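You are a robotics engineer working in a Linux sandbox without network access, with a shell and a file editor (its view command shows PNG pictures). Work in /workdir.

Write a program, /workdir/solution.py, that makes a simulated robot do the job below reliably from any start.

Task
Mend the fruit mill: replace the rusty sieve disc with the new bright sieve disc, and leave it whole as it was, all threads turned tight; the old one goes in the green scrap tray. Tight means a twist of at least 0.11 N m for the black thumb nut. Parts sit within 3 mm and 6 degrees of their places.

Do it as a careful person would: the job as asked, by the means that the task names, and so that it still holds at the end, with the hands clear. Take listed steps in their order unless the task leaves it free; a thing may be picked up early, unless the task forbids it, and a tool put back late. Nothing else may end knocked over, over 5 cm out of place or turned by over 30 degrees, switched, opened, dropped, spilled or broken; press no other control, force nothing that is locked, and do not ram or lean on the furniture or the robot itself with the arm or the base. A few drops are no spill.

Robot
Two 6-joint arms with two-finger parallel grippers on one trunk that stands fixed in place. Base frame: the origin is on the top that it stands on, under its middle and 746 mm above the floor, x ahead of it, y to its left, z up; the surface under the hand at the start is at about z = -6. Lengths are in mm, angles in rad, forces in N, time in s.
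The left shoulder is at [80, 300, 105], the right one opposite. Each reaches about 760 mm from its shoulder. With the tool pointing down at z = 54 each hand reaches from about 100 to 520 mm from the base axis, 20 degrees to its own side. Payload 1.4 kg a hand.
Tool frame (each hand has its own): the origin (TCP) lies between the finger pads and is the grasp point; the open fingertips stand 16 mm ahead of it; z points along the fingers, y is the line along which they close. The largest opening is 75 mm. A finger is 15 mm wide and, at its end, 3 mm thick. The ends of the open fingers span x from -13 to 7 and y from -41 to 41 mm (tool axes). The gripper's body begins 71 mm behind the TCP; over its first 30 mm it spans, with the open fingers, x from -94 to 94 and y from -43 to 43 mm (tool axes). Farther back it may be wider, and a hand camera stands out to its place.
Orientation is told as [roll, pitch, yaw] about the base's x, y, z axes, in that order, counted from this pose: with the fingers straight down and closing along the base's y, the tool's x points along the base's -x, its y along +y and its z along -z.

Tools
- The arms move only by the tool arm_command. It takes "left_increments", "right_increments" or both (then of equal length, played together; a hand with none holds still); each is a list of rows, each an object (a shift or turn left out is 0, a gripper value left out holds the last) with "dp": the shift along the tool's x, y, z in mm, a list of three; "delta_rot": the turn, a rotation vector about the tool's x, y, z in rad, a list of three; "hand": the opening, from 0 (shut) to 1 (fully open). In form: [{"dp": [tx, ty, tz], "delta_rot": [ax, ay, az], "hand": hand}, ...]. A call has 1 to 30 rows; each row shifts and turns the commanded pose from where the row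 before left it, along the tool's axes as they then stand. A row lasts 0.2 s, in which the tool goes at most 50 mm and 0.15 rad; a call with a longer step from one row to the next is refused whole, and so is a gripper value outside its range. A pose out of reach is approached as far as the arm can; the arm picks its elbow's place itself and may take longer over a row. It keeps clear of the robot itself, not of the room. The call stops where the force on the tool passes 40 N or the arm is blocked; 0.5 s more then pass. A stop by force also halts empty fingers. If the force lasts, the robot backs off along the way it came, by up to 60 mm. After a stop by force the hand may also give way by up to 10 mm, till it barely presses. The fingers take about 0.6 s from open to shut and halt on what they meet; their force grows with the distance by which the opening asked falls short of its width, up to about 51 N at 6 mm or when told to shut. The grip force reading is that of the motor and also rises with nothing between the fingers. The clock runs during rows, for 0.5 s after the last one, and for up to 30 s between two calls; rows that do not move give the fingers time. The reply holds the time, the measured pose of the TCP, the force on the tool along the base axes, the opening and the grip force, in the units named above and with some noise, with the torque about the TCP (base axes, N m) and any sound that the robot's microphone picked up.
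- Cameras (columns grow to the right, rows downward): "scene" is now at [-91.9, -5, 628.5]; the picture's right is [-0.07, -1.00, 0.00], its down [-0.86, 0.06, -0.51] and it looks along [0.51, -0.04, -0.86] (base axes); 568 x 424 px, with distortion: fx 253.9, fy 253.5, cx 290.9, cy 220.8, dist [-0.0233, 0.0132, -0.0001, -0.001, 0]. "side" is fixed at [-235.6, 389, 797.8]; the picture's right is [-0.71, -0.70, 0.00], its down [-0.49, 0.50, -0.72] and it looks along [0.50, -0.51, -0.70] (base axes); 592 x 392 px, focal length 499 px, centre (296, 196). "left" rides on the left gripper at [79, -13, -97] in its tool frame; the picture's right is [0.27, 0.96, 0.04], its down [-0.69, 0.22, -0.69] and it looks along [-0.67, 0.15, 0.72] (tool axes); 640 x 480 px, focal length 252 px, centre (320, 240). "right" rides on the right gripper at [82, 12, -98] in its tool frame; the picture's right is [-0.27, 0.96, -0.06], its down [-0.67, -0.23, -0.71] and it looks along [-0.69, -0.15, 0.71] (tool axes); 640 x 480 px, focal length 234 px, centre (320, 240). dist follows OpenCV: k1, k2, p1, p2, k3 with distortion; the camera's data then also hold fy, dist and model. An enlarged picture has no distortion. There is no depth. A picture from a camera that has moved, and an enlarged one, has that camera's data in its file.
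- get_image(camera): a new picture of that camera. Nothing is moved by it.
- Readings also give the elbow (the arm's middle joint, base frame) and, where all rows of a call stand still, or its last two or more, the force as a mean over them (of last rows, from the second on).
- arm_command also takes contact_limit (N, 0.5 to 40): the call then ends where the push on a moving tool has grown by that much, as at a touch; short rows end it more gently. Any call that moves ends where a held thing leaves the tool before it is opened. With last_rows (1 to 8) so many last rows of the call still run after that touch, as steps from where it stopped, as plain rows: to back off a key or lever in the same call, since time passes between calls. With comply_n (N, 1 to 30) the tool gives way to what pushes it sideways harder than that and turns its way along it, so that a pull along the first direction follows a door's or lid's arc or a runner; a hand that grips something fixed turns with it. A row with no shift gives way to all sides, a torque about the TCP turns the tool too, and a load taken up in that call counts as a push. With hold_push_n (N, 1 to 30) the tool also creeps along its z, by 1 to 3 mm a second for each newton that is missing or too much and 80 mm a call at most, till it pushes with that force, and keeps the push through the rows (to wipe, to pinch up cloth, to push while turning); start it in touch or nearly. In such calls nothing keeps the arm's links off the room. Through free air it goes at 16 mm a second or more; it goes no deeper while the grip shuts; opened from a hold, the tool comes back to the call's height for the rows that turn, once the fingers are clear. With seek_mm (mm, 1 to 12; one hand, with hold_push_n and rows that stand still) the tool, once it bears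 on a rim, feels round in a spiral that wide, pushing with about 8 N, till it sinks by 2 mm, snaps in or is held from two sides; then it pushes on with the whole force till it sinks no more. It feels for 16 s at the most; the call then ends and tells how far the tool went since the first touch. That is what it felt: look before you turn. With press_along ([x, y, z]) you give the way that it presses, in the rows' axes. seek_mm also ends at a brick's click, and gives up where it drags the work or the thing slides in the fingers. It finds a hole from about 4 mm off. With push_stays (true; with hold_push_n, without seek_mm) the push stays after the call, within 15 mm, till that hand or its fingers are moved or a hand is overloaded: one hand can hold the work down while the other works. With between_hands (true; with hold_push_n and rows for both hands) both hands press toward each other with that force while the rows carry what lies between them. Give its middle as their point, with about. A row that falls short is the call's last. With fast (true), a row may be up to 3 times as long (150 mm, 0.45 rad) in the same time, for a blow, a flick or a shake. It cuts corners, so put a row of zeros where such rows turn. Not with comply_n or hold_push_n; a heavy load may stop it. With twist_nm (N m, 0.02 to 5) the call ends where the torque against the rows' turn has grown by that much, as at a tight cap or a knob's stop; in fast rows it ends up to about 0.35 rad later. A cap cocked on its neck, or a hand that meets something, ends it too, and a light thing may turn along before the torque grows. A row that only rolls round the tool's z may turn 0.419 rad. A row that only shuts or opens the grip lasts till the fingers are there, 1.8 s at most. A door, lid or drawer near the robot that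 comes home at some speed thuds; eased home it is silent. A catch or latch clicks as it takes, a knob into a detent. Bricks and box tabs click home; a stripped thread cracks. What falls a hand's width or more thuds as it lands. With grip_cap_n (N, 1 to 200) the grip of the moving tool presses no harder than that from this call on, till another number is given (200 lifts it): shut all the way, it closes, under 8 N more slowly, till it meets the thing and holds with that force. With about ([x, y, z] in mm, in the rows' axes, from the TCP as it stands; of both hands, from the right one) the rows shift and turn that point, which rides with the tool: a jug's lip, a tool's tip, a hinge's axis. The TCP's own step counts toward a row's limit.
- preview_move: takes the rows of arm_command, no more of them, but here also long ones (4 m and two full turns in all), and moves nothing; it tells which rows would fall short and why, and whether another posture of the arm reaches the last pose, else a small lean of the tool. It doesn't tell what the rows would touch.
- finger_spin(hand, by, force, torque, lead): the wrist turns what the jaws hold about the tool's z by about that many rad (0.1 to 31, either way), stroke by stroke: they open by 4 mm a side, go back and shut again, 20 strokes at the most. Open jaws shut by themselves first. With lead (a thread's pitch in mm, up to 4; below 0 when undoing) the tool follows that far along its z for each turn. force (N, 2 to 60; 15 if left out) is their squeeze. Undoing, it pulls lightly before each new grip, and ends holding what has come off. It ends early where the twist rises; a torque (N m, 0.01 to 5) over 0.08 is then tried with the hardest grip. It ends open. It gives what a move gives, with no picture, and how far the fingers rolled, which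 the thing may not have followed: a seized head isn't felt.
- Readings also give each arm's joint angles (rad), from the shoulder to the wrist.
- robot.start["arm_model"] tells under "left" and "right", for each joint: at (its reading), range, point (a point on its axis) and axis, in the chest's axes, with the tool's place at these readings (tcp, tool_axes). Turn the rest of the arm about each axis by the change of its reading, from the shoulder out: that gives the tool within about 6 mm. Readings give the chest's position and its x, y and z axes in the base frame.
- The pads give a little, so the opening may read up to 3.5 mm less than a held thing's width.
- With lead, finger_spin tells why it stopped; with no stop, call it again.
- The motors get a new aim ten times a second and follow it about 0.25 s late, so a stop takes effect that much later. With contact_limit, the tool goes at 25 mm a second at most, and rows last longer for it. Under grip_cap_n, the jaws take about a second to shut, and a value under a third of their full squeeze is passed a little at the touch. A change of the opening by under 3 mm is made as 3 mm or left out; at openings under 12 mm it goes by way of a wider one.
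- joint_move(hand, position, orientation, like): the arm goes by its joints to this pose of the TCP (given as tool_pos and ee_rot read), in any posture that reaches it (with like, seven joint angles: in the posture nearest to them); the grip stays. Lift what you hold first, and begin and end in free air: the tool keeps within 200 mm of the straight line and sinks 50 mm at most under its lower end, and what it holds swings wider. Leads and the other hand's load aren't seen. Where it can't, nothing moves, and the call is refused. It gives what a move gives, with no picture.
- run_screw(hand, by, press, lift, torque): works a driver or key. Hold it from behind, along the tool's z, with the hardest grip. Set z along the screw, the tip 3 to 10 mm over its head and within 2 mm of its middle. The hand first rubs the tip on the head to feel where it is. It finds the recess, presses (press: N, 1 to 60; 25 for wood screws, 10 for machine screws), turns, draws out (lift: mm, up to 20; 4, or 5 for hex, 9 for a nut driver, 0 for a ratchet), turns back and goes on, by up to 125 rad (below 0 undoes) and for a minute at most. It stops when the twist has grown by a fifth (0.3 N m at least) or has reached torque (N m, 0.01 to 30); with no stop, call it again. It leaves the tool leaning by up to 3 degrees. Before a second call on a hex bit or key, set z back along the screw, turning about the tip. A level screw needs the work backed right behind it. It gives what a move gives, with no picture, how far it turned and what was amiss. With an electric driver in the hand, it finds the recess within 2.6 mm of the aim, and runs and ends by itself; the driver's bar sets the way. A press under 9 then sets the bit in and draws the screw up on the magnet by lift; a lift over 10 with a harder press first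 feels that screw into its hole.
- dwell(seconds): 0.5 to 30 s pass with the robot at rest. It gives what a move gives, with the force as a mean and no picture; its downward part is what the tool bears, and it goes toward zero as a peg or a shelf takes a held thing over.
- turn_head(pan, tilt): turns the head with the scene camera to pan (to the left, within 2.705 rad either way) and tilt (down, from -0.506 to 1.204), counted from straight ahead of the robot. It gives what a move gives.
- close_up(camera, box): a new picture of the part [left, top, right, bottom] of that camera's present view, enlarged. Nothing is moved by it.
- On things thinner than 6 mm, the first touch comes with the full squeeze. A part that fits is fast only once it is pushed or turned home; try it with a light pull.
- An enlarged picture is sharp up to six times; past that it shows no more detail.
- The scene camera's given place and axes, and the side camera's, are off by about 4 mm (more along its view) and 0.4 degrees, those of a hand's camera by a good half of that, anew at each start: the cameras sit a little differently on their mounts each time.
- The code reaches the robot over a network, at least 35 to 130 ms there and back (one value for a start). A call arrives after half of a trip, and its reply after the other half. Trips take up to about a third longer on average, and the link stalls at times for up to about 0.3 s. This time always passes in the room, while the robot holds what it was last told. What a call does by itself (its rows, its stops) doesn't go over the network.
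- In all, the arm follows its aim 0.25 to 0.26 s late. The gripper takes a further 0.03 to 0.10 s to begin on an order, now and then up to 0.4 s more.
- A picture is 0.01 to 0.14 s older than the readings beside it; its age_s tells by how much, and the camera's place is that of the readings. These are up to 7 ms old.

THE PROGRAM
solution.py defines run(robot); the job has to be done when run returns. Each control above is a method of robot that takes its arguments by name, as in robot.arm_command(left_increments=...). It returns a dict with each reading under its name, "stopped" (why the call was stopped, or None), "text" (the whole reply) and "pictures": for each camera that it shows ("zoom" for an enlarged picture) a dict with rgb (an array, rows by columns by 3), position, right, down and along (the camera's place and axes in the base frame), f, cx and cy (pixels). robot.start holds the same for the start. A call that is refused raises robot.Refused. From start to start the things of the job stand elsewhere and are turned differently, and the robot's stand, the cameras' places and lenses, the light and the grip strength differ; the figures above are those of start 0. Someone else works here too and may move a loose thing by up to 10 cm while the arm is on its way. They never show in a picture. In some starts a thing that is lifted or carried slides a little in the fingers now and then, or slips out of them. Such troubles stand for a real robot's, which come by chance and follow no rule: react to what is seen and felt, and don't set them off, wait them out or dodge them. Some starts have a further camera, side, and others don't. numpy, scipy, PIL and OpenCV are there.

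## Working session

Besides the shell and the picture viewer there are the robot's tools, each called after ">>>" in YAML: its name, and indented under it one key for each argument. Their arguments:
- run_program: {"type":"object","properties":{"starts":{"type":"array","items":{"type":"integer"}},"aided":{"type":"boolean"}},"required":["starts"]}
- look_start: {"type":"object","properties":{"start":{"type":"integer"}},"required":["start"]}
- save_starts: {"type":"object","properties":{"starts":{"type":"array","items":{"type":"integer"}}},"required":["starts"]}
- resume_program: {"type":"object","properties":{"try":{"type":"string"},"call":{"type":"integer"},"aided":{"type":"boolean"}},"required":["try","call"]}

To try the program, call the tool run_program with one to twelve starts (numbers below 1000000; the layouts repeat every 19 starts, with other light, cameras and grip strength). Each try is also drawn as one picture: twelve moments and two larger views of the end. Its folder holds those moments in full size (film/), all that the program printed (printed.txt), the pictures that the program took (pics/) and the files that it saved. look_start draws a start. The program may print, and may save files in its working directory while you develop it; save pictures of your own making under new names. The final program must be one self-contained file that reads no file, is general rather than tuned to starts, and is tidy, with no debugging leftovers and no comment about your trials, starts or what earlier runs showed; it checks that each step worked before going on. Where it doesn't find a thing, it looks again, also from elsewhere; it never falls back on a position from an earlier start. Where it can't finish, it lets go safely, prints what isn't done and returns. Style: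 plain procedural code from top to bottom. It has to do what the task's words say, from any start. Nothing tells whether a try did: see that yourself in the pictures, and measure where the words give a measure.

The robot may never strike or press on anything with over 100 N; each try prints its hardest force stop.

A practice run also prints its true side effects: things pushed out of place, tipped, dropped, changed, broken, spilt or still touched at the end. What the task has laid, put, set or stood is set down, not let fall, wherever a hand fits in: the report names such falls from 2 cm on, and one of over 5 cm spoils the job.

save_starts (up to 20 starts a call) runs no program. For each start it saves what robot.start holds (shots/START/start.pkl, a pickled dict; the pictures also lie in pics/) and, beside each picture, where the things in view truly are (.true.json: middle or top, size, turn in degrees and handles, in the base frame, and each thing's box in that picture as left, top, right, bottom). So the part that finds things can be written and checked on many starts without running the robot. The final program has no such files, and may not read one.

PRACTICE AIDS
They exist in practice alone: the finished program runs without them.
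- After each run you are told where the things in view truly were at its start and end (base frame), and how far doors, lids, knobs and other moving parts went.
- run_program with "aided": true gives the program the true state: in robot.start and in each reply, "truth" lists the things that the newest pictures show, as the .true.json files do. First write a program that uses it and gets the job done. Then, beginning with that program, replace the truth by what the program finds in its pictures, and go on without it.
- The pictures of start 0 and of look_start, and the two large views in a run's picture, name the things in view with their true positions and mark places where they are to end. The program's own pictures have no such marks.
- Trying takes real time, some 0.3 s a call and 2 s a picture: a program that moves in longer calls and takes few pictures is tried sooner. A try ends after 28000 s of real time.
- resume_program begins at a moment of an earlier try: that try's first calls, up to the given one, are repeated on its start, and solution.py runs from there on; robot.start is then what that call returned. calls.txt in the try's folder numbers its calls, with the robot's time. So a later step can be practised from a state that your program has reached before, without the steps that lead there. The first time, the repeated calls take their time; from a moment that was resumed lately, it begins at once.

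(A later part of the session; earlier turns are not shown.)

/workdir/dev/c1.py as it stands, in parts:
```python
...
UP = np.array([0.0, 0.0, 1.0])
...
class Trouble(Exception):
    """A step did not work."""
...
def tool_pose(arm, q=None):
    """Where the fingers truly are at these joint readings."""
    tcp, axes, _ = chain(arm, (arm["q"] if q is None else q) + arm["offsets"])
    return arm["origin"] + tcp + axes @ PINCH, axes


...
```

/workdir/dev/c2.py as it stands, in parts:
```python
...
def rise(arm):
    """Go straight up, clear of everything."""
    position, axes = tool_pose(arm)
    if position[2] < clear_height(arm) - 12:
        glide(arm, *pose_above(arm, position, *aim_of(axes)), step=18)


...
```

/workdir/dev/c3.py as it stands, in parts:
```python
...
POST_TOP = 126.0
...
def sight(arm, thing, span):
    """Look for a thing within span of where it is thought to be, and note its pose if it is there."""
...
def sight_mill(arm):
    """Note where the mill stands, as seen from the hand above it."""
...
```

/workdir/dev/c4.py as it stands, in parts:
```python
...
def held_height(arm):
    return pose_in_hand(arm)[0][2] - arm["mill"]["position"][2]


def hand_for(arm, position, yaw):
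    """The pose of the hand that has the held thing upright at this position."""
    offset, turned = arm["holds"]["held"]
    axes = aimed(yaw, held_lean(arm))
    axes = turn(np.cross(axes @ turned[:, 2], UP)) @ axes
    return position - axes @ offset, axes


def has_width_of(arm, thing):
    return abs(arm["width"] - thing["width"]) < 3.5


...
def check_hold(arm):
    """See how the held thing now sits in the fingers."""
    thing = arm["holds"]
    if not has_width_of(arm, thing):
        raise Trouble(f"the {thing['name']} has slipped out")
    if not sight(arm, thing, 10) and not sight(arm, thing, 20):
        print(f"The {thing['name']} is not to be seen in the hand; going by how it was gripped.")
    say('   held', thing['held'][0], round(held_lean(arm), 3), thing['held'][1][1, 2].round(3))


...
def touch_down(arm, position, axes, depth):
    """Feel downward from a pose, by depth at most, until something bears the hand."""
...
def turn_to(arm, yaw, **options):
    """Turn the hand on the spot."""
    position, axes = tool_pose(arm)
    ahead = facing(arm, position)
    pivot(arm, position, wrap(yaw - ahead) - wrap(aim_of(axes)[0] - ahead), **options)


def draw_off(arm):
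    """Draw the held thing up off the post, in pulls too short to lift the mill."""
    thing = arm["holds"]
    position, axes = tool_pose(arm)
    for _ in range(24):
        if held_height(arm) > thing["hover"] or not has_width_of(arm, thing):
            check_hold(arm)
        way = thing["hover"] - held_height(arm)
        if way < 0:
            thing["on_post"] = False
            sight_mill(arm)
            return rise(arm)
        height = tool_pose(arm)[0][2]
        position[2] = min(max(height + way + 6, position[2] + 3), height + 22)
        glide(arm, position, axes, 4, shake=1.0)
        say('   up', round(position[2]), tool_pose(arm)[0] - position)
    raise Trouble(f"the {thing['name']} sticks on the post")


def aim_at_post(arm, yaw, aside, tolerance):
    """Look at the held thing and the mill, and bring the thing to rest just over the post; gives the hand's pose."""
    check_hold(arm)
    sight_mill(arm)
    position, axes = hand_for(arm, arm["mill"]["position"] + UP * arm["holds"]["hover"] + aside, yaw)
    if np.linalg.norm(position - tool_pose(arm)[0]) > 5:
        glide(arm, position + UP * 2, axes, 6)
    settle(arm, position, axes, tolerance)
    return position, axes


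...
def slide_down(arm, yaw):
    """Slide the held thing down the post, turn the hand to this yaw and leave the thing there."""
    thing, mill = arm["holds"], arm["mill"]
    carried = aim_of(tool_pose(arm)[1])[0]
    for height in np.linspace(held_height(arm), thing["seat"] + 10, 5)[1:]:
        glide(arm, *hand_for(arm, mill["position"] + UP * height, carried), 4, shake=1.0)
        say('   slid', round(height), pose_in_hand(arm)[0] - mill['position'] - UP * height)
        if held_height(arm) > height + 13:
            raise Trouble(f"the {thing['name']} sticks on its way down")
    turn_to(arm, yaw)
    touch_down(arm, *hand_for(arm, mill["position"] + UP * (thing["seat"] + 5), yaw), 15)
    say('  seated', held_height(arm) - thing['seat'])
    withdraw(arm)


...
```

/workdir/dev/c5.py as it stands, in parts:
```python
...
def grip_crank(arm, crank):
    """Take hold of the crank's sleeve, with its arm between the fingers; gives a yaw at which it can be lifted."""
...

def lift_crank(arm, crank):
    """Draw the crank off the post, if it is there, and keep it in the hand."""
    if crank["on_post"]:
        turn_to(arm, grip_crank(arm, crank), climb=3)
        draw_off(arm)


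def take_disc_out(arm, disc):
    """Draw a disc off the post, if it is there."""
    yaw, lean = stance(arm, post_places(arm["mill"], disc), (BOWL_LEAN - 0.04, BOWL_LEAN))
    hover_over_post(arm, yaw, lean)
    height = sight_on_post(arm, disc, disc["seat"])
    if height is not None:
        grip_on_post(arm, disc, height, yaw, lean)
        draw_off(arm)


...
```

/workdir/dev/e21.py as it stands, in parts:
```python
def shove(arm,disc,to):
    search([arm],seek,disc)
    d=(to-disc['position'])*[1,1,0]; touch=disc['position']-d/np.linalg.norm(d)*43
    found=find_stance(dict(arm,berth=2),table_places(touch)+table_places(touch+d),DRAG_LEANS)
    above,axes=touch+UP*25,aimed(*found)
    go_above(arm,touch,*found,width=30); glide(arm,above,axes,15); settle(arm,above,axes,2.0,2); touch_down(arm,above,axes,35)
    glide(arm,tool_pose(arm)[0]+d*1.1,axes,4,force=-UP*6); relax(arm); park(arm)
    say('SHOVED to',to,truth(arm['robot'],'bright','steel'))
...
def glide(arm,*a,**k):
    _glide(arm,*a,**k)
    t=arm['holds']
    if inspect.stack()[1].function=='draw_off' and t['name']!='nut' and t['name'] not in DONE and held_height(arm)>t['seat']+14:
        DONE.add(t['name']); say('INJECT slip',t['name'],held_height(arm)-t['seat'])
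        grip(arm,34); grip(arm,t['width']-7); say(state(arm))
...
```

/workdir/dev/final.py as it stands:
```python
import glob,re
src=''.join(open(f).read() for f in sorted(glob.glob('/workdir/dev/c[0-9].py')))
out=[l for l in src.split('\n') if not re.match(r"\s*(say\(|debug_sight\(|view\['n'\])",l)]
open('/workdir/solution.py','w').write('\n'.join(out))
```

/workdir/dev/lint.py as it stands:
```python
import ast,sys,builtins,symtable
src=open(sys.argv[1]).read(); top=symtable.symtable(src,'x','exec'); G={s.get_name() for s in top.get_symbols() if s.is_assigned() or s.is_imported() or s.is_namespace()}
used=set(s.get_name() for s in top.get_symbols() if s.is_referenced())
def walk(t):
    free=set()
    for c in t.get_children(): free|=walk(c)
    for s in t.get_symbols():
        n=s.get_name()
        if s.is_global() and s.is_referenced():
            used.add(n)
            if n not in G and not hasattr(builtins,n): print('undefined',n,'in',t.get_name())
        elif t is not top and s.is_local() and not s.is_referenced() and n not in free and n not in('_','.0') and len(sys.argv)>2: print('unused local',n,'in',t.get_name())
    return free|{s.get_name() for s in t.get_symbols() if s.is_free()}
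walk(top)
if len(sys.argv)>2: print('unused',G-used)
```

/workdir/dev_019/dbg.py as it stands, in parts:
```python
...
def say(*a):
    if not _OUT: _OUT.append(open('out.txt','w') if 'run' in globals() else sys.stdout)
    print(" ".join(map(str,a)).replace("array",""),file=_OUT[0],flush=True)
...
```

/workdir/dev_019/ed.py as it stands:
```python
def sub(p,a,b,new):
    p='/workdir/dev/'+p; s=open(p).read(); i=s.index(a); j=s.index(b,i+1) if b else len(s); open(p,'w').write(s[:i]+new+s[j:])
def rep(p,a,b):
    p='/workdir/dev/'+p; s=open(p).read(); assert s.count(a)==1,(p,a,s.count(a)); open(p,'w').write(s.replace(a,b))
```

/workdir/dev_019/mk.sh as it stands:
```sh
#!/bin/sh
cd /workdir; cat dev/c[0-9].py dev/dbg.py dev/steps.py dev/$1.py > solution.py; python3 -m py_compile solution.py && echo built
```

```bash
cd /workdir; for n in 10 3 7; do echo "## $n"; grep -A22 "INJECT slip crank" runs/040_start$n/out.txt | sed "s/, ('steel.*//; s/  */ /g; s/\[('nut.*//" | cut -c1-170; done; for n in 10 13 3 7; do echo "## $n"; grep -E "^spot|SHOVED|drag|STOP" runs/040_start$n/out.txt | sed "s/, ('steel.*//; s/  */ /g; s/lag.*g0.[0-9]//" | cut -c1-170 | head; done
```

```text
## 10
INJECT slip crank 16.998730912792638
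t411.6 p[317.23 -7.69 104.65] lag[ -1 -4 -16 15 1 2] F[0.3, 0.7, 0.0] T[-0.01, 0.01, 0.0] w20.9 g55.6
 up 109 [-0.25 0.06 -4.82]
 up 127 [ 0.05 0.69 -1.67]
 up 147 [-0.49 0.82 -0.49]
 up 168 [-0.98 0.5 -0.15]
 sight#197 crank span10 (53, 174, 221) NONE
 sight#198 crank span20 (138, 178, 221) (([ 0.24, 0.13, -16.62]), ([-0.1, -0.6, 1.4]))
 held [12.57 0.41 50.22] 0.257 -0.009
 up 189 [ 0.96 -1.97 -0.1 ]
 sight#200 crank span10 (136, 185, 221) (([ 0.31, 0.09, -0.12]), ([ 0.1, 0. , -0. ]))
 held [12.56 0.39 50.42] 0.259 -0.007
 mill (89, 50) [-1. 0.14 0.06]
== scrap 203 430.4
tray 0.8582779 [ 372. -240. 14.]
 mill (221, 120) [ 0.02 1.29 -0.98]
 settled 0 [0.25 0.11 0.58] [ 0. -4. -2. -0. -0. -0.] 7
 mill (185, 111) [ 0.08 -0.31 0.87]
 sight#213 rusty disc span5 (125, 137, 0) (([-0.01, 0.15, -0.01]), ([ 0.1, 0. , -0. ]))
 on post [-0.01 0.15 -0.01]
 settled 1 [0.33 0.17 0.14] [-1. -4. -3. -1. -3. -1.] -8
 shut rusty disc t457.7 p[317.87 -5.64 48.7 ] lag[-1 -3 -4 1 0 -1] F[-0.6, 0.4, 0.4] T[0.02, 0.02, 0.03] w19.8 g55.7
INJECT slip rusty disc 14.358132946774205
## 3
INJECT slip crank 19.72054788591177
t483.4 p[249.72 38.51 108.93] lag[-2 -8 -7 6 -2 1] F[0.4, -0.5, -0.2] T[0.0, -0.01, 0.01] w20.8 g59.6
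 up 112 [-0.1 -0.05 -2.7 ]
 up 131 [-0.8 -0.06 -2.11]
 up 151 [-0.55 0.83 -1.17]
 up 172 [-0.27 0.36 -0.21]
 sight#230 crank span10 (63, 168, 221) NONE
 sight#231 crank span20 (149, 179, 221) (([ 1.16, -0.11, -19.8 ]), ([-0.4, -1. , 1. ]))
 held [12.63 1.04 55.36] 0.218 -0.017
 up 193 [ 3.81 -3.75 -2.15]
 sight#233 crank span10 (147, 185, 221) (([-0.14, 3.57, -0.04]), ([ 3.2, -0.1, 2.6]))
 held [16.2 0.44 54.88] 0.274 -0.007
 mill (101, 54) [ 0. 1. -0.15]
== scrap 236 501.8
tray 0.8621904 [ 252. -276. 14.]
 mill (152, 90) [-1.11 -0.17 -0.64]
 settled 0 [ 1.26 -0.14 0.42] [ 2. -4. -2. 0. 1. 1.] 8
 mill (137, 87) [-0.42 0.7 0.79]
 sight#246 rusty disc span5 (125, 137, 0) (([-0.1 , 0.17, -0.01]), ([ 0.2, 0.1, -0. ]))
 on post [-0.1 0.17 -0.01]
 settled 0 [ 0.18 -0. 0.58] [ 2. -4. -2. -1. 1. 1.] -11
 shut rusty disc t525.8 p[248.02 41.85 48.67] lag[ 0 -4 0 -1 3 1] F[0.7, -0.1, 0.6] T[0.04, 0.02, -0.01] w21.0 g59.3
 up 71 [ -0.46 -0.72 -11.11]
## 7
INJECT slip crank 21.78224856252332
t479.7 p[254.16 -36.84 111.97] lag[ -1 0 -12 6 0 0] F[0.0, 0.3, 0.2] T[0.05, 0.0, -0.02] w20.7 g56.2
 up 113 [-0.36 0.36 -0.62]
 up 134 [-0.13 1.07 1.16]
 up 157 [0.09 0.63 1.91]
 up 175 [0.43 0.06 2.82]
 sight#227 crank span10 (47, 163, 221) NONE
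 sight#228 crank span20 (135, 184, 221) (([ -0.07, -0.14, -21.9 ]), ([0.4, 0.1, 0.1]))
 held [11.55 0.01 58.09] 0.221 -0.002
 up 197 [ 2.57 -3.54 2.06]
 sight#230 crank span10 (145, 190, 221) (([ 0.19, 0.12, -0.02]), ([-0.1, -0.1, 0.1]))
 held [11.54 0.03 57.97] 0.218 -0.001
 mill (88, 45) [-0.25 0.02 -0.33]
== scrap 233 497.4
tray 0.8671452 [ 332. -248. 14.]
 mill (166, 91) [ 1.66 0.75 -1.18]
 settled 0 [-0.32 0.19 0.43] [-0. -4. -2. -1. 1. 0.] 1
 mill (142, 87) [-0.36 0.14 0.25]
 sight#243 rusty disc span5 (125, 141, 0) (([-0.06, 0.22, 0.02]), ([ 0.2, 0. , -0. ]))
 on post [-0.06 0.22 0.02]
 settled 0 [-0.22 0.41 0.48] [-1. -4. -2. -1. 1. 1.] -6
 shut rusty disc t520.4 p[255.71 -35.16 48.15] lag[-2 -4 0 -3 2 1] F[1.5, 1.8, 0.8] T[0.0, 0.03, 0.01] w20.4 g57.0
INJECT slip rusty disc 15.03719853809941
## 10
spot 70 [148. 96. 0.]
spot 36 [ 356. -400. 0.]
SHOVED to [193.75 31.63 0.64] [('bright', [180.0, 30.0, 4.0], 127.0, 0)
drag [194.25 34.04 7.9 ] [163.85 64.45 7.9 ] [121.42 106.88 7.9 ] (1.2931393171150103, 0.1)
 dragged t627.2 p[130.76 93.4 14.58]  [('bright', [150.0, 56.0, 4.0], 127.0, 0)
## 13
spot 70 [476. 72. 0.]
spot 36 [ 372. -448. 0.]
## 3
spot 70 [116. -96. 0.]
spot 36 [484. 264. 0.]
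SHOVED to [185.27 -72.26 0.47] [('bright', [175.0, -83.0, 6.0], 111.0, 0)
drag [166.64 -81.37 2.66] [126.92 -97.82 2.66] [ 71.48 -120.78 2.66] (0.6522038899424725, 0.30000000000000004)
 dragged t690.3 p[ 77.82 -120.37 10.93]  [('bright', [132.0, -105.0, 6.0], 110.0, 0)
spot 74 [116. -96. 0.]
## 7
spot 70 [444. 48. 0.]
spot 36 [ 364. -408. 0.]
SHOVED to [358.93 43.8 0.1 ] [('bright', [369.0, 43.0, 3.0], -57.0, 0)
drag [366.81 44.65 3.93] [409.81 44.65 3.93] [469.81 44.65 3.93] (1.377681225926937, 0.38)
 dragged t686.7 p[455.7 44.04 10.32]  [('bright', [409.0, 43.0, 3.0], -57.0, 0)
spot 74 [348. 144. 0.]
```

```bash
cd /workdir && for n in 10 3 7; do echo "## $n"; sed -n '/== put_crank_back/,$p' runs/040_start$n/out.txt | grep -E "held|lowered|slid|RETRY|NONE|shut|seated|off by" | sed "s/, ('steel.*//; s/  */ /g; s/\[('nut.*//" | cut -c1-110 | head -$([ $n = 10 ] && echo 40 || echo 14); done; echo; grep -h "held" runs/028_start*/out.txt | awk '{gsub(/[\[\]]/," "); if ($4>25) print int($4)}' | sort -n | uniq -c
```

```text
## 10
 held [13.36 -0.21 50.55] 0.277 0.007
 held [13.3 0.08 50.58] 0.275 -0.001
 lowered -5.9 [ 2.41 -2.07 -5.92]
 held [13.42 0.06 50.38] 0.276 -0.002
 lowered -6.3 [ 0.91 -0.98 -6.31]
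 held [13.49 -0.05 50.34] 0.277 -0.0
 lowered -6.0 [ 0.26 -2.86 -6.05]
 held [13.51 0.02 50.35] 0.278 -0.001
 lowered -5.9 [ 4.14 -2.6 -5.95]
 held [13.62 0.06 50.32] 0.28 -0.002
 lowered -6.0 [ 1.04 -3.74 -6.08]
 held [13.73 0.05 50.2 ] 0.282 -0.002
 lowered -5.4 [ 2.03 -1.5 -5.41]
 held [13.76 0.01 50.23] 0.283 -0.001
 lowered -5.9 [ 3.43 -1.38 -5.9 ]
 held [13.84 0.08 50.25] 0.285 -0.003
 lowered -5.9 [ 0.02 -2.85 -5.94]
 held [13.92 0.06 50.19] 0.286 -0.002
 lowered -5.7 [ 4.69 -1. -5.78]
 held [13.99 0.05 50.21] 0.289 -0.001
 lowered -5.5 [ 2.81 -5.85 -5.59]
RETRY the crank does not go onto the post 
 held [14.2 -0.25 50.34] 0.294 0.007
 held [14.14 0.08 50.29] 0.293 -0.003
 lowered -6.0 [ 1.86 -1.5 -6.07]
 held [14.21 0.14 50.44] 0.296 -0.004
 lowered -16.5 [ -1.63 0.48 -16.5 ]
 slid 101 [-1.38 0.07 -0.66]
 slid 88 [-1.22 -0.32 -5. ]
 slid 75 [-1.16 -0.32 -3.68]
 slid 62 [-1.13 -0.33 -3.22]
 seated -0.7859591828102594
 crank off by -0.7422755113875892
 shut nut t996.2 p[ 356.17 -400.51 5.99] lag[ 0 -1 -6 -1 -4 -3] F[0.5, 0.0, -0.1] T[0.0, 0.01, -0.02] w26.6 g2
 held [ 0.68 -0.26 8.24] 0.213 0.016
 held [ 0.79 -0.23 8.13] 0.216 0.019
 lowered -9.9 [-0.71 0.76 -9.92]
 shut nut t1052.3 p[317.92 -5.71 129.51] lag[-1 -4 -3 1 0 -1] F[1.7, 1.7, 1.3] T[-0.05, 0.08, 0.01] w26.8 g21.
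 shut nut t1073.8 p[318.36 -6.79 128.09] lag[-1 -4 -7 4 -1 -1] F[-1.2, 0.0, 0.3] T[0.0, -0.08, -0.01] w27.0 g2
 shut nut t1095.0 p[318.93 -7.1 127.87] lag[-2 -4 -5 2 -4 -2] F[0.4, -0.7, -0.7] T[0.01, 0.03, -0.02] w26.8 g2
## 3
 held [19.62 -0.14 53.84] 0.304 0.003
 held [19.61 -0.21 53.76] 0.303 0.005
 lowered -18.1 [ 0.23 0.05 -18.13]
 slid 100 [-0.12 0.43 -1.18]
 slid 87 [ 0.25 0.8 -1.47]
 slid 75 [ 0.03 0.3 -1.84]
 slid 62 [ 0.21 0.18 -1.1 ]
RETRY the left hand cannot reach [249. 36. 118.] 
 held [20.32 -0.37 52.74] 0.301 0.004
 held [19.66 0.02 53.81] 0.305 0.001
 held [19.6 -0.05 53.78] 0.302 0.002
 lowered -18.3 [ 0.45 -0.01 -18.37]
 slid 100 [ 0.05 0.12 -1.02]
 slid 87 [ 0.18 0.22 -2.35]
## 7
 sight#373 crank span10 (63, 190, 221) NONE
 sight#374 crank span20 (66, 187, 221) NONE
 held [11.54 0.03 57.97] 0.218 -0.001
 sight#379 crank span10 (71, 192, 221) NONE
 sight#380 crank span20 (69, 196, 221) NONE
 held [11.54 0.03 57.97] 0.218 -0.001
 lowered -4.6 [ 0.65 0.74 -4.63]
 sight#386 crank span10 (56, 188, 221) NONE
 sight#387 crank span20 (65, 190, 221) NONE
 held [11.54 0.03 57.97] 0.218 -0.001
 lowered -4.4 [-0.01 0.55 -4.46]
 sight#394 crank span10 (57, 180, 221) NONE
 sight#395 crank span20 (56, 188, 221) NONE
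 held [11.54 0.03 57.97] 0.218 -0.001
grep: runs/028_start*/out.txt: No such file or directory
```

```bash
cd /workdir && cat > /tmp/p.py <<'E'
exec(open('/workdir/dev/ed.py').read())
sub('c4.py','def draw_off(','def aim_at_post(','''def draw_up(arm, goal):
    """Draw the held thing up the post to this height, in pulls too short to lift the mill."""
    thing = arm["holds"]
    position, axes = tool_pose(arm)
    for _ in range(24):
        if held_height(arm) > goal or not has_width_of(arm, thing):
            check_hold(arm)
        way = goal - held_height(arm)
        if way < 0:
            return
        height = tool_pose(arm)[0][2]
        position[2] = min(max(height + way + 6, position[2] + 3), height + 22)
        glide(arm, position, axes, 4, shake=1.0)
        say('   up', round(position[2]), tool_pose(arm)[0] - position)
    raise Trouble(f"the {thing['name']} sticks on the post")


def draw_off(arm):
    """Take the held thing off the post and go clear."""
    draw_up(arm, arm["holds"]["hover"])
    arm["holds"]["on_post"] = False
    sight_mill(arm)
    rise(arm)


''')
rep('c4.py','not sight(arm, thing, 10) and not sight(arm, thing, 20)','not any(sight(arm, thing, span) for span in (10, 20, 30))')
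rep('c4.py','''    """Slide the held thing down the post, turn the hand to this yaw and leave the thing there."""''','''    """Slide the held thing down the post, turn the hand to this yaw if it can, and leave the thing there."""''')
rep('c4.py','''    turn_to(arm, yaw)
    touch_down(arm, *hand_for(arm, mill["position"] + UP * (thing["seat"] + 5), yaw), 15)
''','''    with suppress(Trouble):
        turn_to(arm, yaw)
        carried = yaw
    touch_down(arm, *hand_for(arm, mill["position"] + UP * (thing["seat"] + 5), carried), 15)
''')
sub('c5.py','def lift_crank(','def take_disc_out(','''def lift_crank(arm, crank):
    """Draw the crank off the post, if it is there, and keep it in the hand; if it slides far, set it back."""
    if crank["on_post"]:
        yaw = grip_crank(arm, crank)
        turn_to(arm, yaw, climb=3)
        draw_up(arm, POST_TOP - 20)
        if np.linalg.norm(crank["held"][0]) > crank["grip"] + 8:
            slide_down(arm, yaw)
            raise Trouble("the crank has slid in the fingers")
        draw_off(arm)


''')
rep('e21.py',"function=='draw_off'","function=='draw_up'")
rep('e21.py',"    above,axes=touch","    if not found: return\n    above,axes=touch")
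E
python3 /tmp/p.py; dev/mk.sh e21
grep -h "^   held" runs/0[12]*/out.txt | tr -d '[]' | awk '$4>25{print int(sqrt($2*$2+$4*$4))}' | sort -n | uniq -c | tr '\n' ';'
echo; for f in runs/0[12]*/out.txt; do awk '/^==/{if(n>2)printf "%s %s %d; ",FILENAME,s,n; s=$2;n=0} /^  lowered/{n++}' $f; done | sed 's/runs.//g; s/.out.txt//g'
```

```text
built
      1 33;      9 34;     38 35;     36 36;     25 37;      4 38;
021_start105 put_nut_back 4; 025_start310 put_nut_back 3; 025_start313 put_nut_back 4; 026_start13 put_nut_back 3; 
```

>>> run_program:
  starts: [10,3,7,12]
  aided: true

```text
start 10: the program ran to its end; ended at 1167 s after 559 calls; force stops 0; side effects: none; picture: runs/041_start10/film.png
truly, at the start (base frame, mm): steel fruit mill middle [315.0, 32.0, 58.0], turned -106.0 degrees; bright sieve disc middle [342.0, 329.0, 13.0], turned -178.0 degrees; paddle crank middle [300.0, -21.0, 83.0], turned -106.0 degrees; black thumb nut middle [304.0, -8.0, 118.0], turned -132.0 degrees; rusty sieve disc middle [304.0, -8.0, 38.0], turned -106.0 degrees; scrap top [362.0, -238.0, -1.0], turned -88.0 degrees; sieve board middle [342.0, 308.0, -1.0], turned -88.0 degrees; green scrap tray middle [362.0, -238.0, 6.0], turned -88.0 degrees; fruit mill leaflet middle [615.0, -246.0, 127.0], turned -81.0 degrees
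truly, at the end (base frame, mm): steel fruit mill middle [316.0, 30.0, 58.0], turned -105.0 degrees; bright sieve disc middle [305.0, -10.0, 38.0], turned 101.0 degrees; paddle crank middle [301.0, -23.0, 83.0], turned -106.0 degrees; black thumb nut middle [305.0, -11.0, 116.0], turned -33.0 degrees; rusty sieve disc middle [365.0, -242.0, 8.0], turned -145.0 degrees; scrap top [362.0, -238.0, -1.0], turned -88.0 degrees; sieve board middle [342.0, 308.0, -1.0], turned -88.0 degrees; green scrap tray middle [362.0, -238.0, 6.0], turned -88.0 degrees
Trouble: the crank has slid in the fingers.
Trouble: the rusty disc has slipped out.
The mill is mended; its nut was turned tight with about 0.23 N m.

start 3: the program ran to its end; ended at 1396 s after 699 calls; force stops 0; side effects: none; picture: runs/041_start3/film.png
truly, at the start (base frame, mm): steel fruit mill middle [299.0, 53.0, 60.0], turned -158.0 degrees; bright sieve disc middle [367.0, 302.0, 15.0], turned -173.0 degrees; paddle crank middle [248.0, 33.0, 86.0], turned -158.0 degrees; black thumb nut middle [260.0, 38.0, 118.0], turned -158.0 degrees; rusty sieve disc middle [260.0, 38.0, 40.0], turned -158.0 degrees; scrap top [271.0, -271.0, 1.0], turned -81.0 degrees; sieve board middle [355.0, 304.0, 2.0], turned -106.0 degrees; fruit mill leaflet middle [574.0, -294.0, 130.0], turned -93.0 degrees; green scrap tray middle [271.0, -271.0, 8.0], turned -81.0 degrees
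truly, at the end (base frame, mm): steel fruit mill middle [298.0, 53.0, 60.0], turned -159.0 degrees; bright sieve disc middle [259.0, 38.0, 40.0], turned 59.0 degrees; paddle crank middle [247.0, 33.0, 86.0], turned -157.0 degrees; black thumb nut middle [259.0, 38.0, 118.0], turned -102.0 degrees; rusty sieve disc middle [267.0, -280.0, 10.0], turned 114.0 degrees; scrap top [271.0, -271.0, 1.0], turned -81.0 degrees; sieve board middle [355.0, 304.0, 2.0], turned -106.0 degrees; green scrap tray middle [271.0, -271.0, 8.0], turned -81.0 degrees; fruit mill leaflet middle [574.0, -294.0, 130.0], turned -93.0 degrees
Trouble: the left arm was stopped: stopped in row 5 (left hand): the held thing left the tool; the commanded pose is now the measured one.
Trouble: the crank has slid in the fingers.
Trouble: the crank has slid in the fingers.
Trouble: the rusty disc has slipped out.
Trouble: the crank does not sit as it did.
The mill is mended; its nut was turned tight with about 0.24 N m.

start 7: the program ran to its end; ended at 1203 s after 586 calls; force stops 0; side effects: none; picture: runs/041_start7/film.png
truly, at the start (base frame, mm): steel fruit mill middle [230.0, -7.0, 57.0], turned -48.0 degrees; bright sieve disc middle [239.0, 298.0, 12.0], turned 42.0 degrees; paddle crank middle [267.0, -48.0, 83.0], turned -48.0 degrees; black thumb nut middle [258.0, -38.0, 115.0], turned -48.0 degrees; rusty sieve disc middle [258.0, -38.0, 37.0], turned -48.0 degrees; scrap top [339.0, -247.0, -2.0], turned -78.0 degrees; green scrap tray middle [339.0, -247.0, 5.0], turned -78.0 degrees; sieve board middle [237.0, 317.0, -1.0], turned -97.0 degrees; fruit mill leaflet middle [602.0, -243.0, 127.0], turned -89.0 degrees
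truly, at the end (base frame, mm): steel fruit mill middle [231.0, -7.0, 57.0], turned -48.0 degrees; bright sieve disc middle [259.0, -38.0, 37.0], turned -94.0 degrees; paddle crank middle [267.0, -48.0, 83.0], turned -50.0 degrees; black thumb nut middle [259.0, -39.0, 115.0], turned 13.0 degrees; rusty sieve disc middle [343.0, -249.0, 7.0], turned -102.0 degrees; scrap top [339.0, -247.0, -2.0], turned -78.0 degrees; sieve board middle [237.0, 317.0, -1.0], turned -97.0 degrees; green scrap tray middle [339.0, -247.0, 5.0], turned -78.0 degrees
Trouble: the crank has slid in the fingers.
Trouble: the rusty disc has slipped out.
The mill is mended; its nut was turned tight with about 0.30 N m.

start 12: the program ran to its end; ended at 1171 s after 574 calls; force stops 0; side effects: none; picture: runs/041_start12/film.png
truly, at the start (base frame, mm): steel fruit mill middle [236.0, 15.0, 61.0], turned -90.0 degrees; bright sieve disc middle [256.0, 337.0, 16.0], turned 160.0 degrees; paddle crank middle [236.0, -40.0, 86.0], turned -90.0 degrees; black thumb nut middle [236.0, -27.0, 120.0], turned -31.0 degrees; rusty sieve disc middle [236.0, -27.0, 41.0], turned -90.0 degrees; scrap top [248.0, -295.0, 2.0], turned -91.0 degrees; fruit mill leaflet middle [542.0, -262.0, 130.0], turned -89.0 degrees; sieve board middle [271.0, 329.0, 2.0], turned -89.0 degrees; green scrap tray middle [248.0, -295.0, 9.0], turned -91.0 degrees
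truly, at the end (base frame, mm): steel fruit mill middle [236.0, 13.0, 61.0], turned -89.0 degrees; bright sieve disc middle [237.0, -29.0, 41.0], turned 56.0 degrees; paddle crank middle [237.0, -42.0, 86.0], turned -90.0 degrees; black thumb nut middle [237.0, -29.0, 119.0], turned 50.0 degrees; rusty sieve disc middle [247.0, -296.0, 11.0], turned 154.0 degrees; scrap top [248.0, -295.0, 2.0], turned -91.0 degrees; sieve board middle [271.0, 329.0, 2.0], turned -89.0 degrees; green scrap tray middle [248.0, -295.0, 9.0], turned -91.0 degrees; fruit mill leaflet middle [542.0, -262.0, 130.0], turned -89.0 degrees
Trouble: the crank has slid in the fingers.
Trouble: the rusty disc has slipped out.
The mill is mended; its nut was turned tight with about 0.33 N m.
```

```bash
cd /workdir && f=runs/041_start3/out.txt; (sed -n '/== lift_crank/,/== scrap/p' $f; sed -n '/== put_crank_back/,/== put_nut/p' $f) | grep -vE "settled|  mill|  up " | sed "s/, ('steel.*//; s/  */ /g; s/\[('nut[^)]*)//; s/('rusty.*//" | cut -c1-140; for n in 10 3 7 12; do echo "## $n"; grep -E "SHOVED|dragged" runs/041_start$n/out.txt | sed "s/, ('steel.*//; s/  */ /g; s/lag.*g0.[0-9]//" | cut -c1-170 | head; done
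```

```text
== lift_crank 230 477.4
crank stance -1.8130033488243873 1.0 0.2
 sight#239 crank span5 (165, 221, 221) (([ 0.33, 0.3 , -0.3 ]), ([ 0.6, -1.1, 0.3]))
 on post [ 0.33 0.3 -0.3 ]
 shut crank t506.5 p[250.05 39.54 88.63] lag[-1 -5 -2 -2 -2 -1] F[-0.6, -0.4, 0.3] T[0.01, -0.02, 0.08] w21.0 g59.3
INJECT slip crank 17.401332051033606
t513.6 p[249.34 39.48 106.44] lag[ -2 -9 -15 9 -4 1] F[-1.2, 1.7, -0.6] T[0.04, 0.0, 0.01] w20.8 g59.3
 sight#250 crank span10 (69, 173, 221) NONE
 sight#251 crank span20 (135, 178, 221) (([ 1.04, 0.25, -17.86]), ([-0.4, -0.8, 1.6]))
 held [11.47 0.89 53.44] 0.214 -0.013
 sight#253 crank span10 (139, 179, 221) (([-0.18, -0.27, 0.23]), ([-0.1, -0.1, 0. ]))
 held [11.44 0.88 53.38] 0.213 -0.014
 slid 99 [ 0.18 1.34 -0.17]
 slid 87 [-0.17 1.12 -3.31]
 slid 74 [-0.21 0.88 -4.41]
 slid 62 [-0.32 0.92 -3.71]
 down 6.0 [-0.42 -0.41 0.11]
 down 12.0 [-0.72 -0.11 5.76]
 down 18.0 [-0.28 0.14 11.79]
 seated -1.2022238564388559
RETRY the crank has slid in the fingers , ('crank', [258.0, 25.0, 86.0], -100.0, 1), 
crank stance -0.7856917111054642 0.0 0.2
 sight#275 crank span5 (171, 221, 221) (([-0.42, 0.17, -0.38]), ([ 1. , 0.2, -0.4]))
 on post [-0.42 0.17 -0.38]
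 shut crank t558.9 p[249.9 40.12 88.18] lag[-1 -4 -1 -1 -4 -2] F[1.2, -1.1, -0.2] T[0.07, 0.0, 0.04] w21.0 g59.4
 sight#283 crank span10 (85, 171, 221) (([ 0.5 , 0.88, -10.31]), ([ 1.7, -1.4, 0.1]))
 held [10.59 0.23 45.39] 0.249 -0.009
 sight#285 crank span10 (140, 173, 221) (([-0.1 , -1.81, -4.6 ]), ([-1.4, 0.5, 0.3]))
 held [ 9.62 0.41 50.48] 0.222 -0.005
 sight#287 crank span10 (137, 174, 221) (([ 0.1 , -0.17, -0.02]), ([-0. , -0.1, 0. ]))
 held [ 9.59 0.43 50.5 ] 0.221 -0.005
 slid 99 [ 0.37 0.98 -3.78]
 slid 87 [ 0.33 0.72 -4.54]
 slid 74 [ 0.09 0.67 -4.28]
 slid 62 [-0.04 0.35 -4.68]
 down 6.0 [ 0.05 -0.2 0.36]
 down 12.0 [-0.26 -0.3 6.02]
 down 18.0 [ 0.16 -0.32 11.89]
 seated -1.0766230637324483
RETRY the crank has slid in the fingers , ('crank', [258.0, 25.0, 86.0], -100.0, 2), 
crank stance -0.780137018997848 0.0 0.2
 sight#309 crank span5 (171, 221, 221) (([ 0.03, 0.57, -0.19]), ([ 1.3, -0.1, -1. ]))
 on post [ 0.03 0.57 -0.19]
 shut crank t608.1 p[249.71 40.19 87.39] lag[ 2 -5 -4 0 -4 -2] F[-1.8, 1.3, 0.8] T[0.07, 0.0, 0.0] w21.0 g59.8
 sight#317 crank span10 (115, 143, 221) (([ 0.16, 0.85, -0.43]), ([ 0.1, -0.3, 0.5]))
 held [ 7.03 0.06 34.9 ] 0.225 0.0
 sight#319 crank span10 (109, 143, 221) (([-0.25, -0.37, -0.19]), ([ 0.1, 0. , -0.1]))
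 held [ 7.02 0.04 34.97] 0.226 0.001
== scrap 322 627.2
== put_crank_back 461 903.0
 sight#464 crank span10 (111, 146, 221) (([ 0.47, 3.09, -0.27]), ([ 4.3, -0.9, 0.5]))
 held [10.62 0.17 34.04] 0.302 -0.002
 sight#470 crank span10 (118, 146, 221) (([ 0.04, 0.08, -0.02]), ([0.2, 0. , 0. ]))
 held [10.71 0.14 34.1 ] 0.306 -0.001
 lowered -18.1 [ 1.08 -0.56 -18.14]
 slid 100 [ 0.23 0.28 -0.99]
 slid 87 [ 0.45 0.39 -1.97]
 slid 75 [ 0.21 0.22 -1.55]
 slid 62 [ 0.42 0.03 -0.03]
 down 6.0 [ 0.27 -0.9 1.15]
 down 12.0 [-0.08 -1.27 6.86]
 down 18.0 [-0.14 -1.39 12.46]
 seated -0.5307436187380361
 sight#486 crank span5 (151, 221, 221) (([1.32, 0.11, 0.28]), ([ 0.3, -1.3, 4.7]))
 on post [1.32 0.11 0.28]
RETRY the crank does not sit as it did , ('crank', [248.0, 31.0, 86.0], -154.0, 1), 
crank stance -1.729141419649202 0.7999999999999998 0.2
 sight#497 crank span5 (152, 221, 221) (([1.01, 0.28, 0.41]), ([ 0.2, -1.2, -0.2]))
 on post [1.01 0.28 0.41]
 shut crank t973.0 p[250.39 39.18 88.66] lag[ 1 -4 -3 3 -3 -2] F[1.1, -1.2, 0.8] T[-0.01, -0.01, 0.02] w21.0 g58.6
 sight#505 crank span10 (114, 146, 221) (([ 0.3 , 0.73, -0.42]), ([-0.2, 0.3, 0.6]))
 held [ 7.65 0.07 36.09] 0.212 0.0
 sight#507 crank span10 (106, 145, 221) (([-0.11, 0.16, -0.1 ]), ([-0. , -0. , 0.1]))
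 held [ 7.62 0.08 36.02] 0.211 -0.001
 sight#512 crank span10 (117, 146, 221) (([-0.45, -0.34, -0.16]), ([ 0.3, 0.1, -0.2]))
 held [ 7.69 0.07 36.19] 0.215 0.001
 sight#518 crank span10 (113, 145, 221) (([-0.34, -0.02, 0.08]), ([-0.2, 0.1, 0.1]))
 held [ 7.62 0.02 35.97] 0.21 0.002
 lowered -18.8 [ -0.46 -0.06 -18.83]
 slid 100 [ 0.93 0.35 -2.35]
 slid 87 [ 0.24 0.1 -1.68]
 slid 75 [ 0. -0.09 -2.34]
 slid 62 [ 0.75 -0.28 -0.88]
 down 6.0 [ 0.66 -1.83 2.1 ]
 down 12.0 [ 0.92 -1.08 6.62]
 down 18.0 [ 0.31 -1.64 12.16]
 seated -0.8314664362697712
 sight#535 crank span5 (150, 221, 221) (([ 0.9 , 0.06, -0.51]), ([ 0.4, -1.7, 0.8]))
 on post [ 0.9 0.06 -0.51]
 crank off by 0.8462613758113104
== put_nut_back 538 1042.1
## 10
SHOVED to [193.93 31.02 0.8 ] [('bright', [179.0, 30.0, 4.0], 126.0, 0)
 dragged t662.8 p[129.1 97.63 14.37]  [('bright', [148.0, 58.0, 4.0], 126.0, 0)
## 3
SHOVED to [185.13 -72.42 0.33] [('bright', [175.0, -85.0, 6.0], 117.0, 0)
 dragged t821.9 p[ 79.08 -118.62 10.72]  [('bright', [131.0, -105.0, 6.0], 117.0, 0)
## 7
SHOVED to [359.44 43.75 0.32] [('bright', [369.0, 44.0, 3.0], -56.0, 0)
 dragged t743.4 p[457.26 46.28 10.58]  [('bright', [411.0, 45.0, 3.0], -56.0, 0)
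## 12
SHOVED to [338.64 35.18 0.26] [('bright', [362.0, 44.0, 7.0], 77.0, 0)
 dragged t685.2 p[449.2 37.63 11.03]  [('bright', [410.0, 49.0, 7.0], 78.0, 0)
```

```bash
cd /workdir && python3 dev/final.py && python3 -m py_compile solution.py && python3 dev/lint.py solution.py; awk 'length>120{print FILENAME": "FNR}' solution.py; grep -nE "say\(|truth|debug|open\(|pickle|\bstate\(" solution.py; wc -l solution.py; cp solution.py dev/final_v4.py.txt; md5sum solution.py; df -h /workdir | tail -1
```

```text
1639 solution.py
6b3ae1193536eb7f6206238ceeaca725  solution.py
/dev/vda        252G  6.6G   75G   9% /
```

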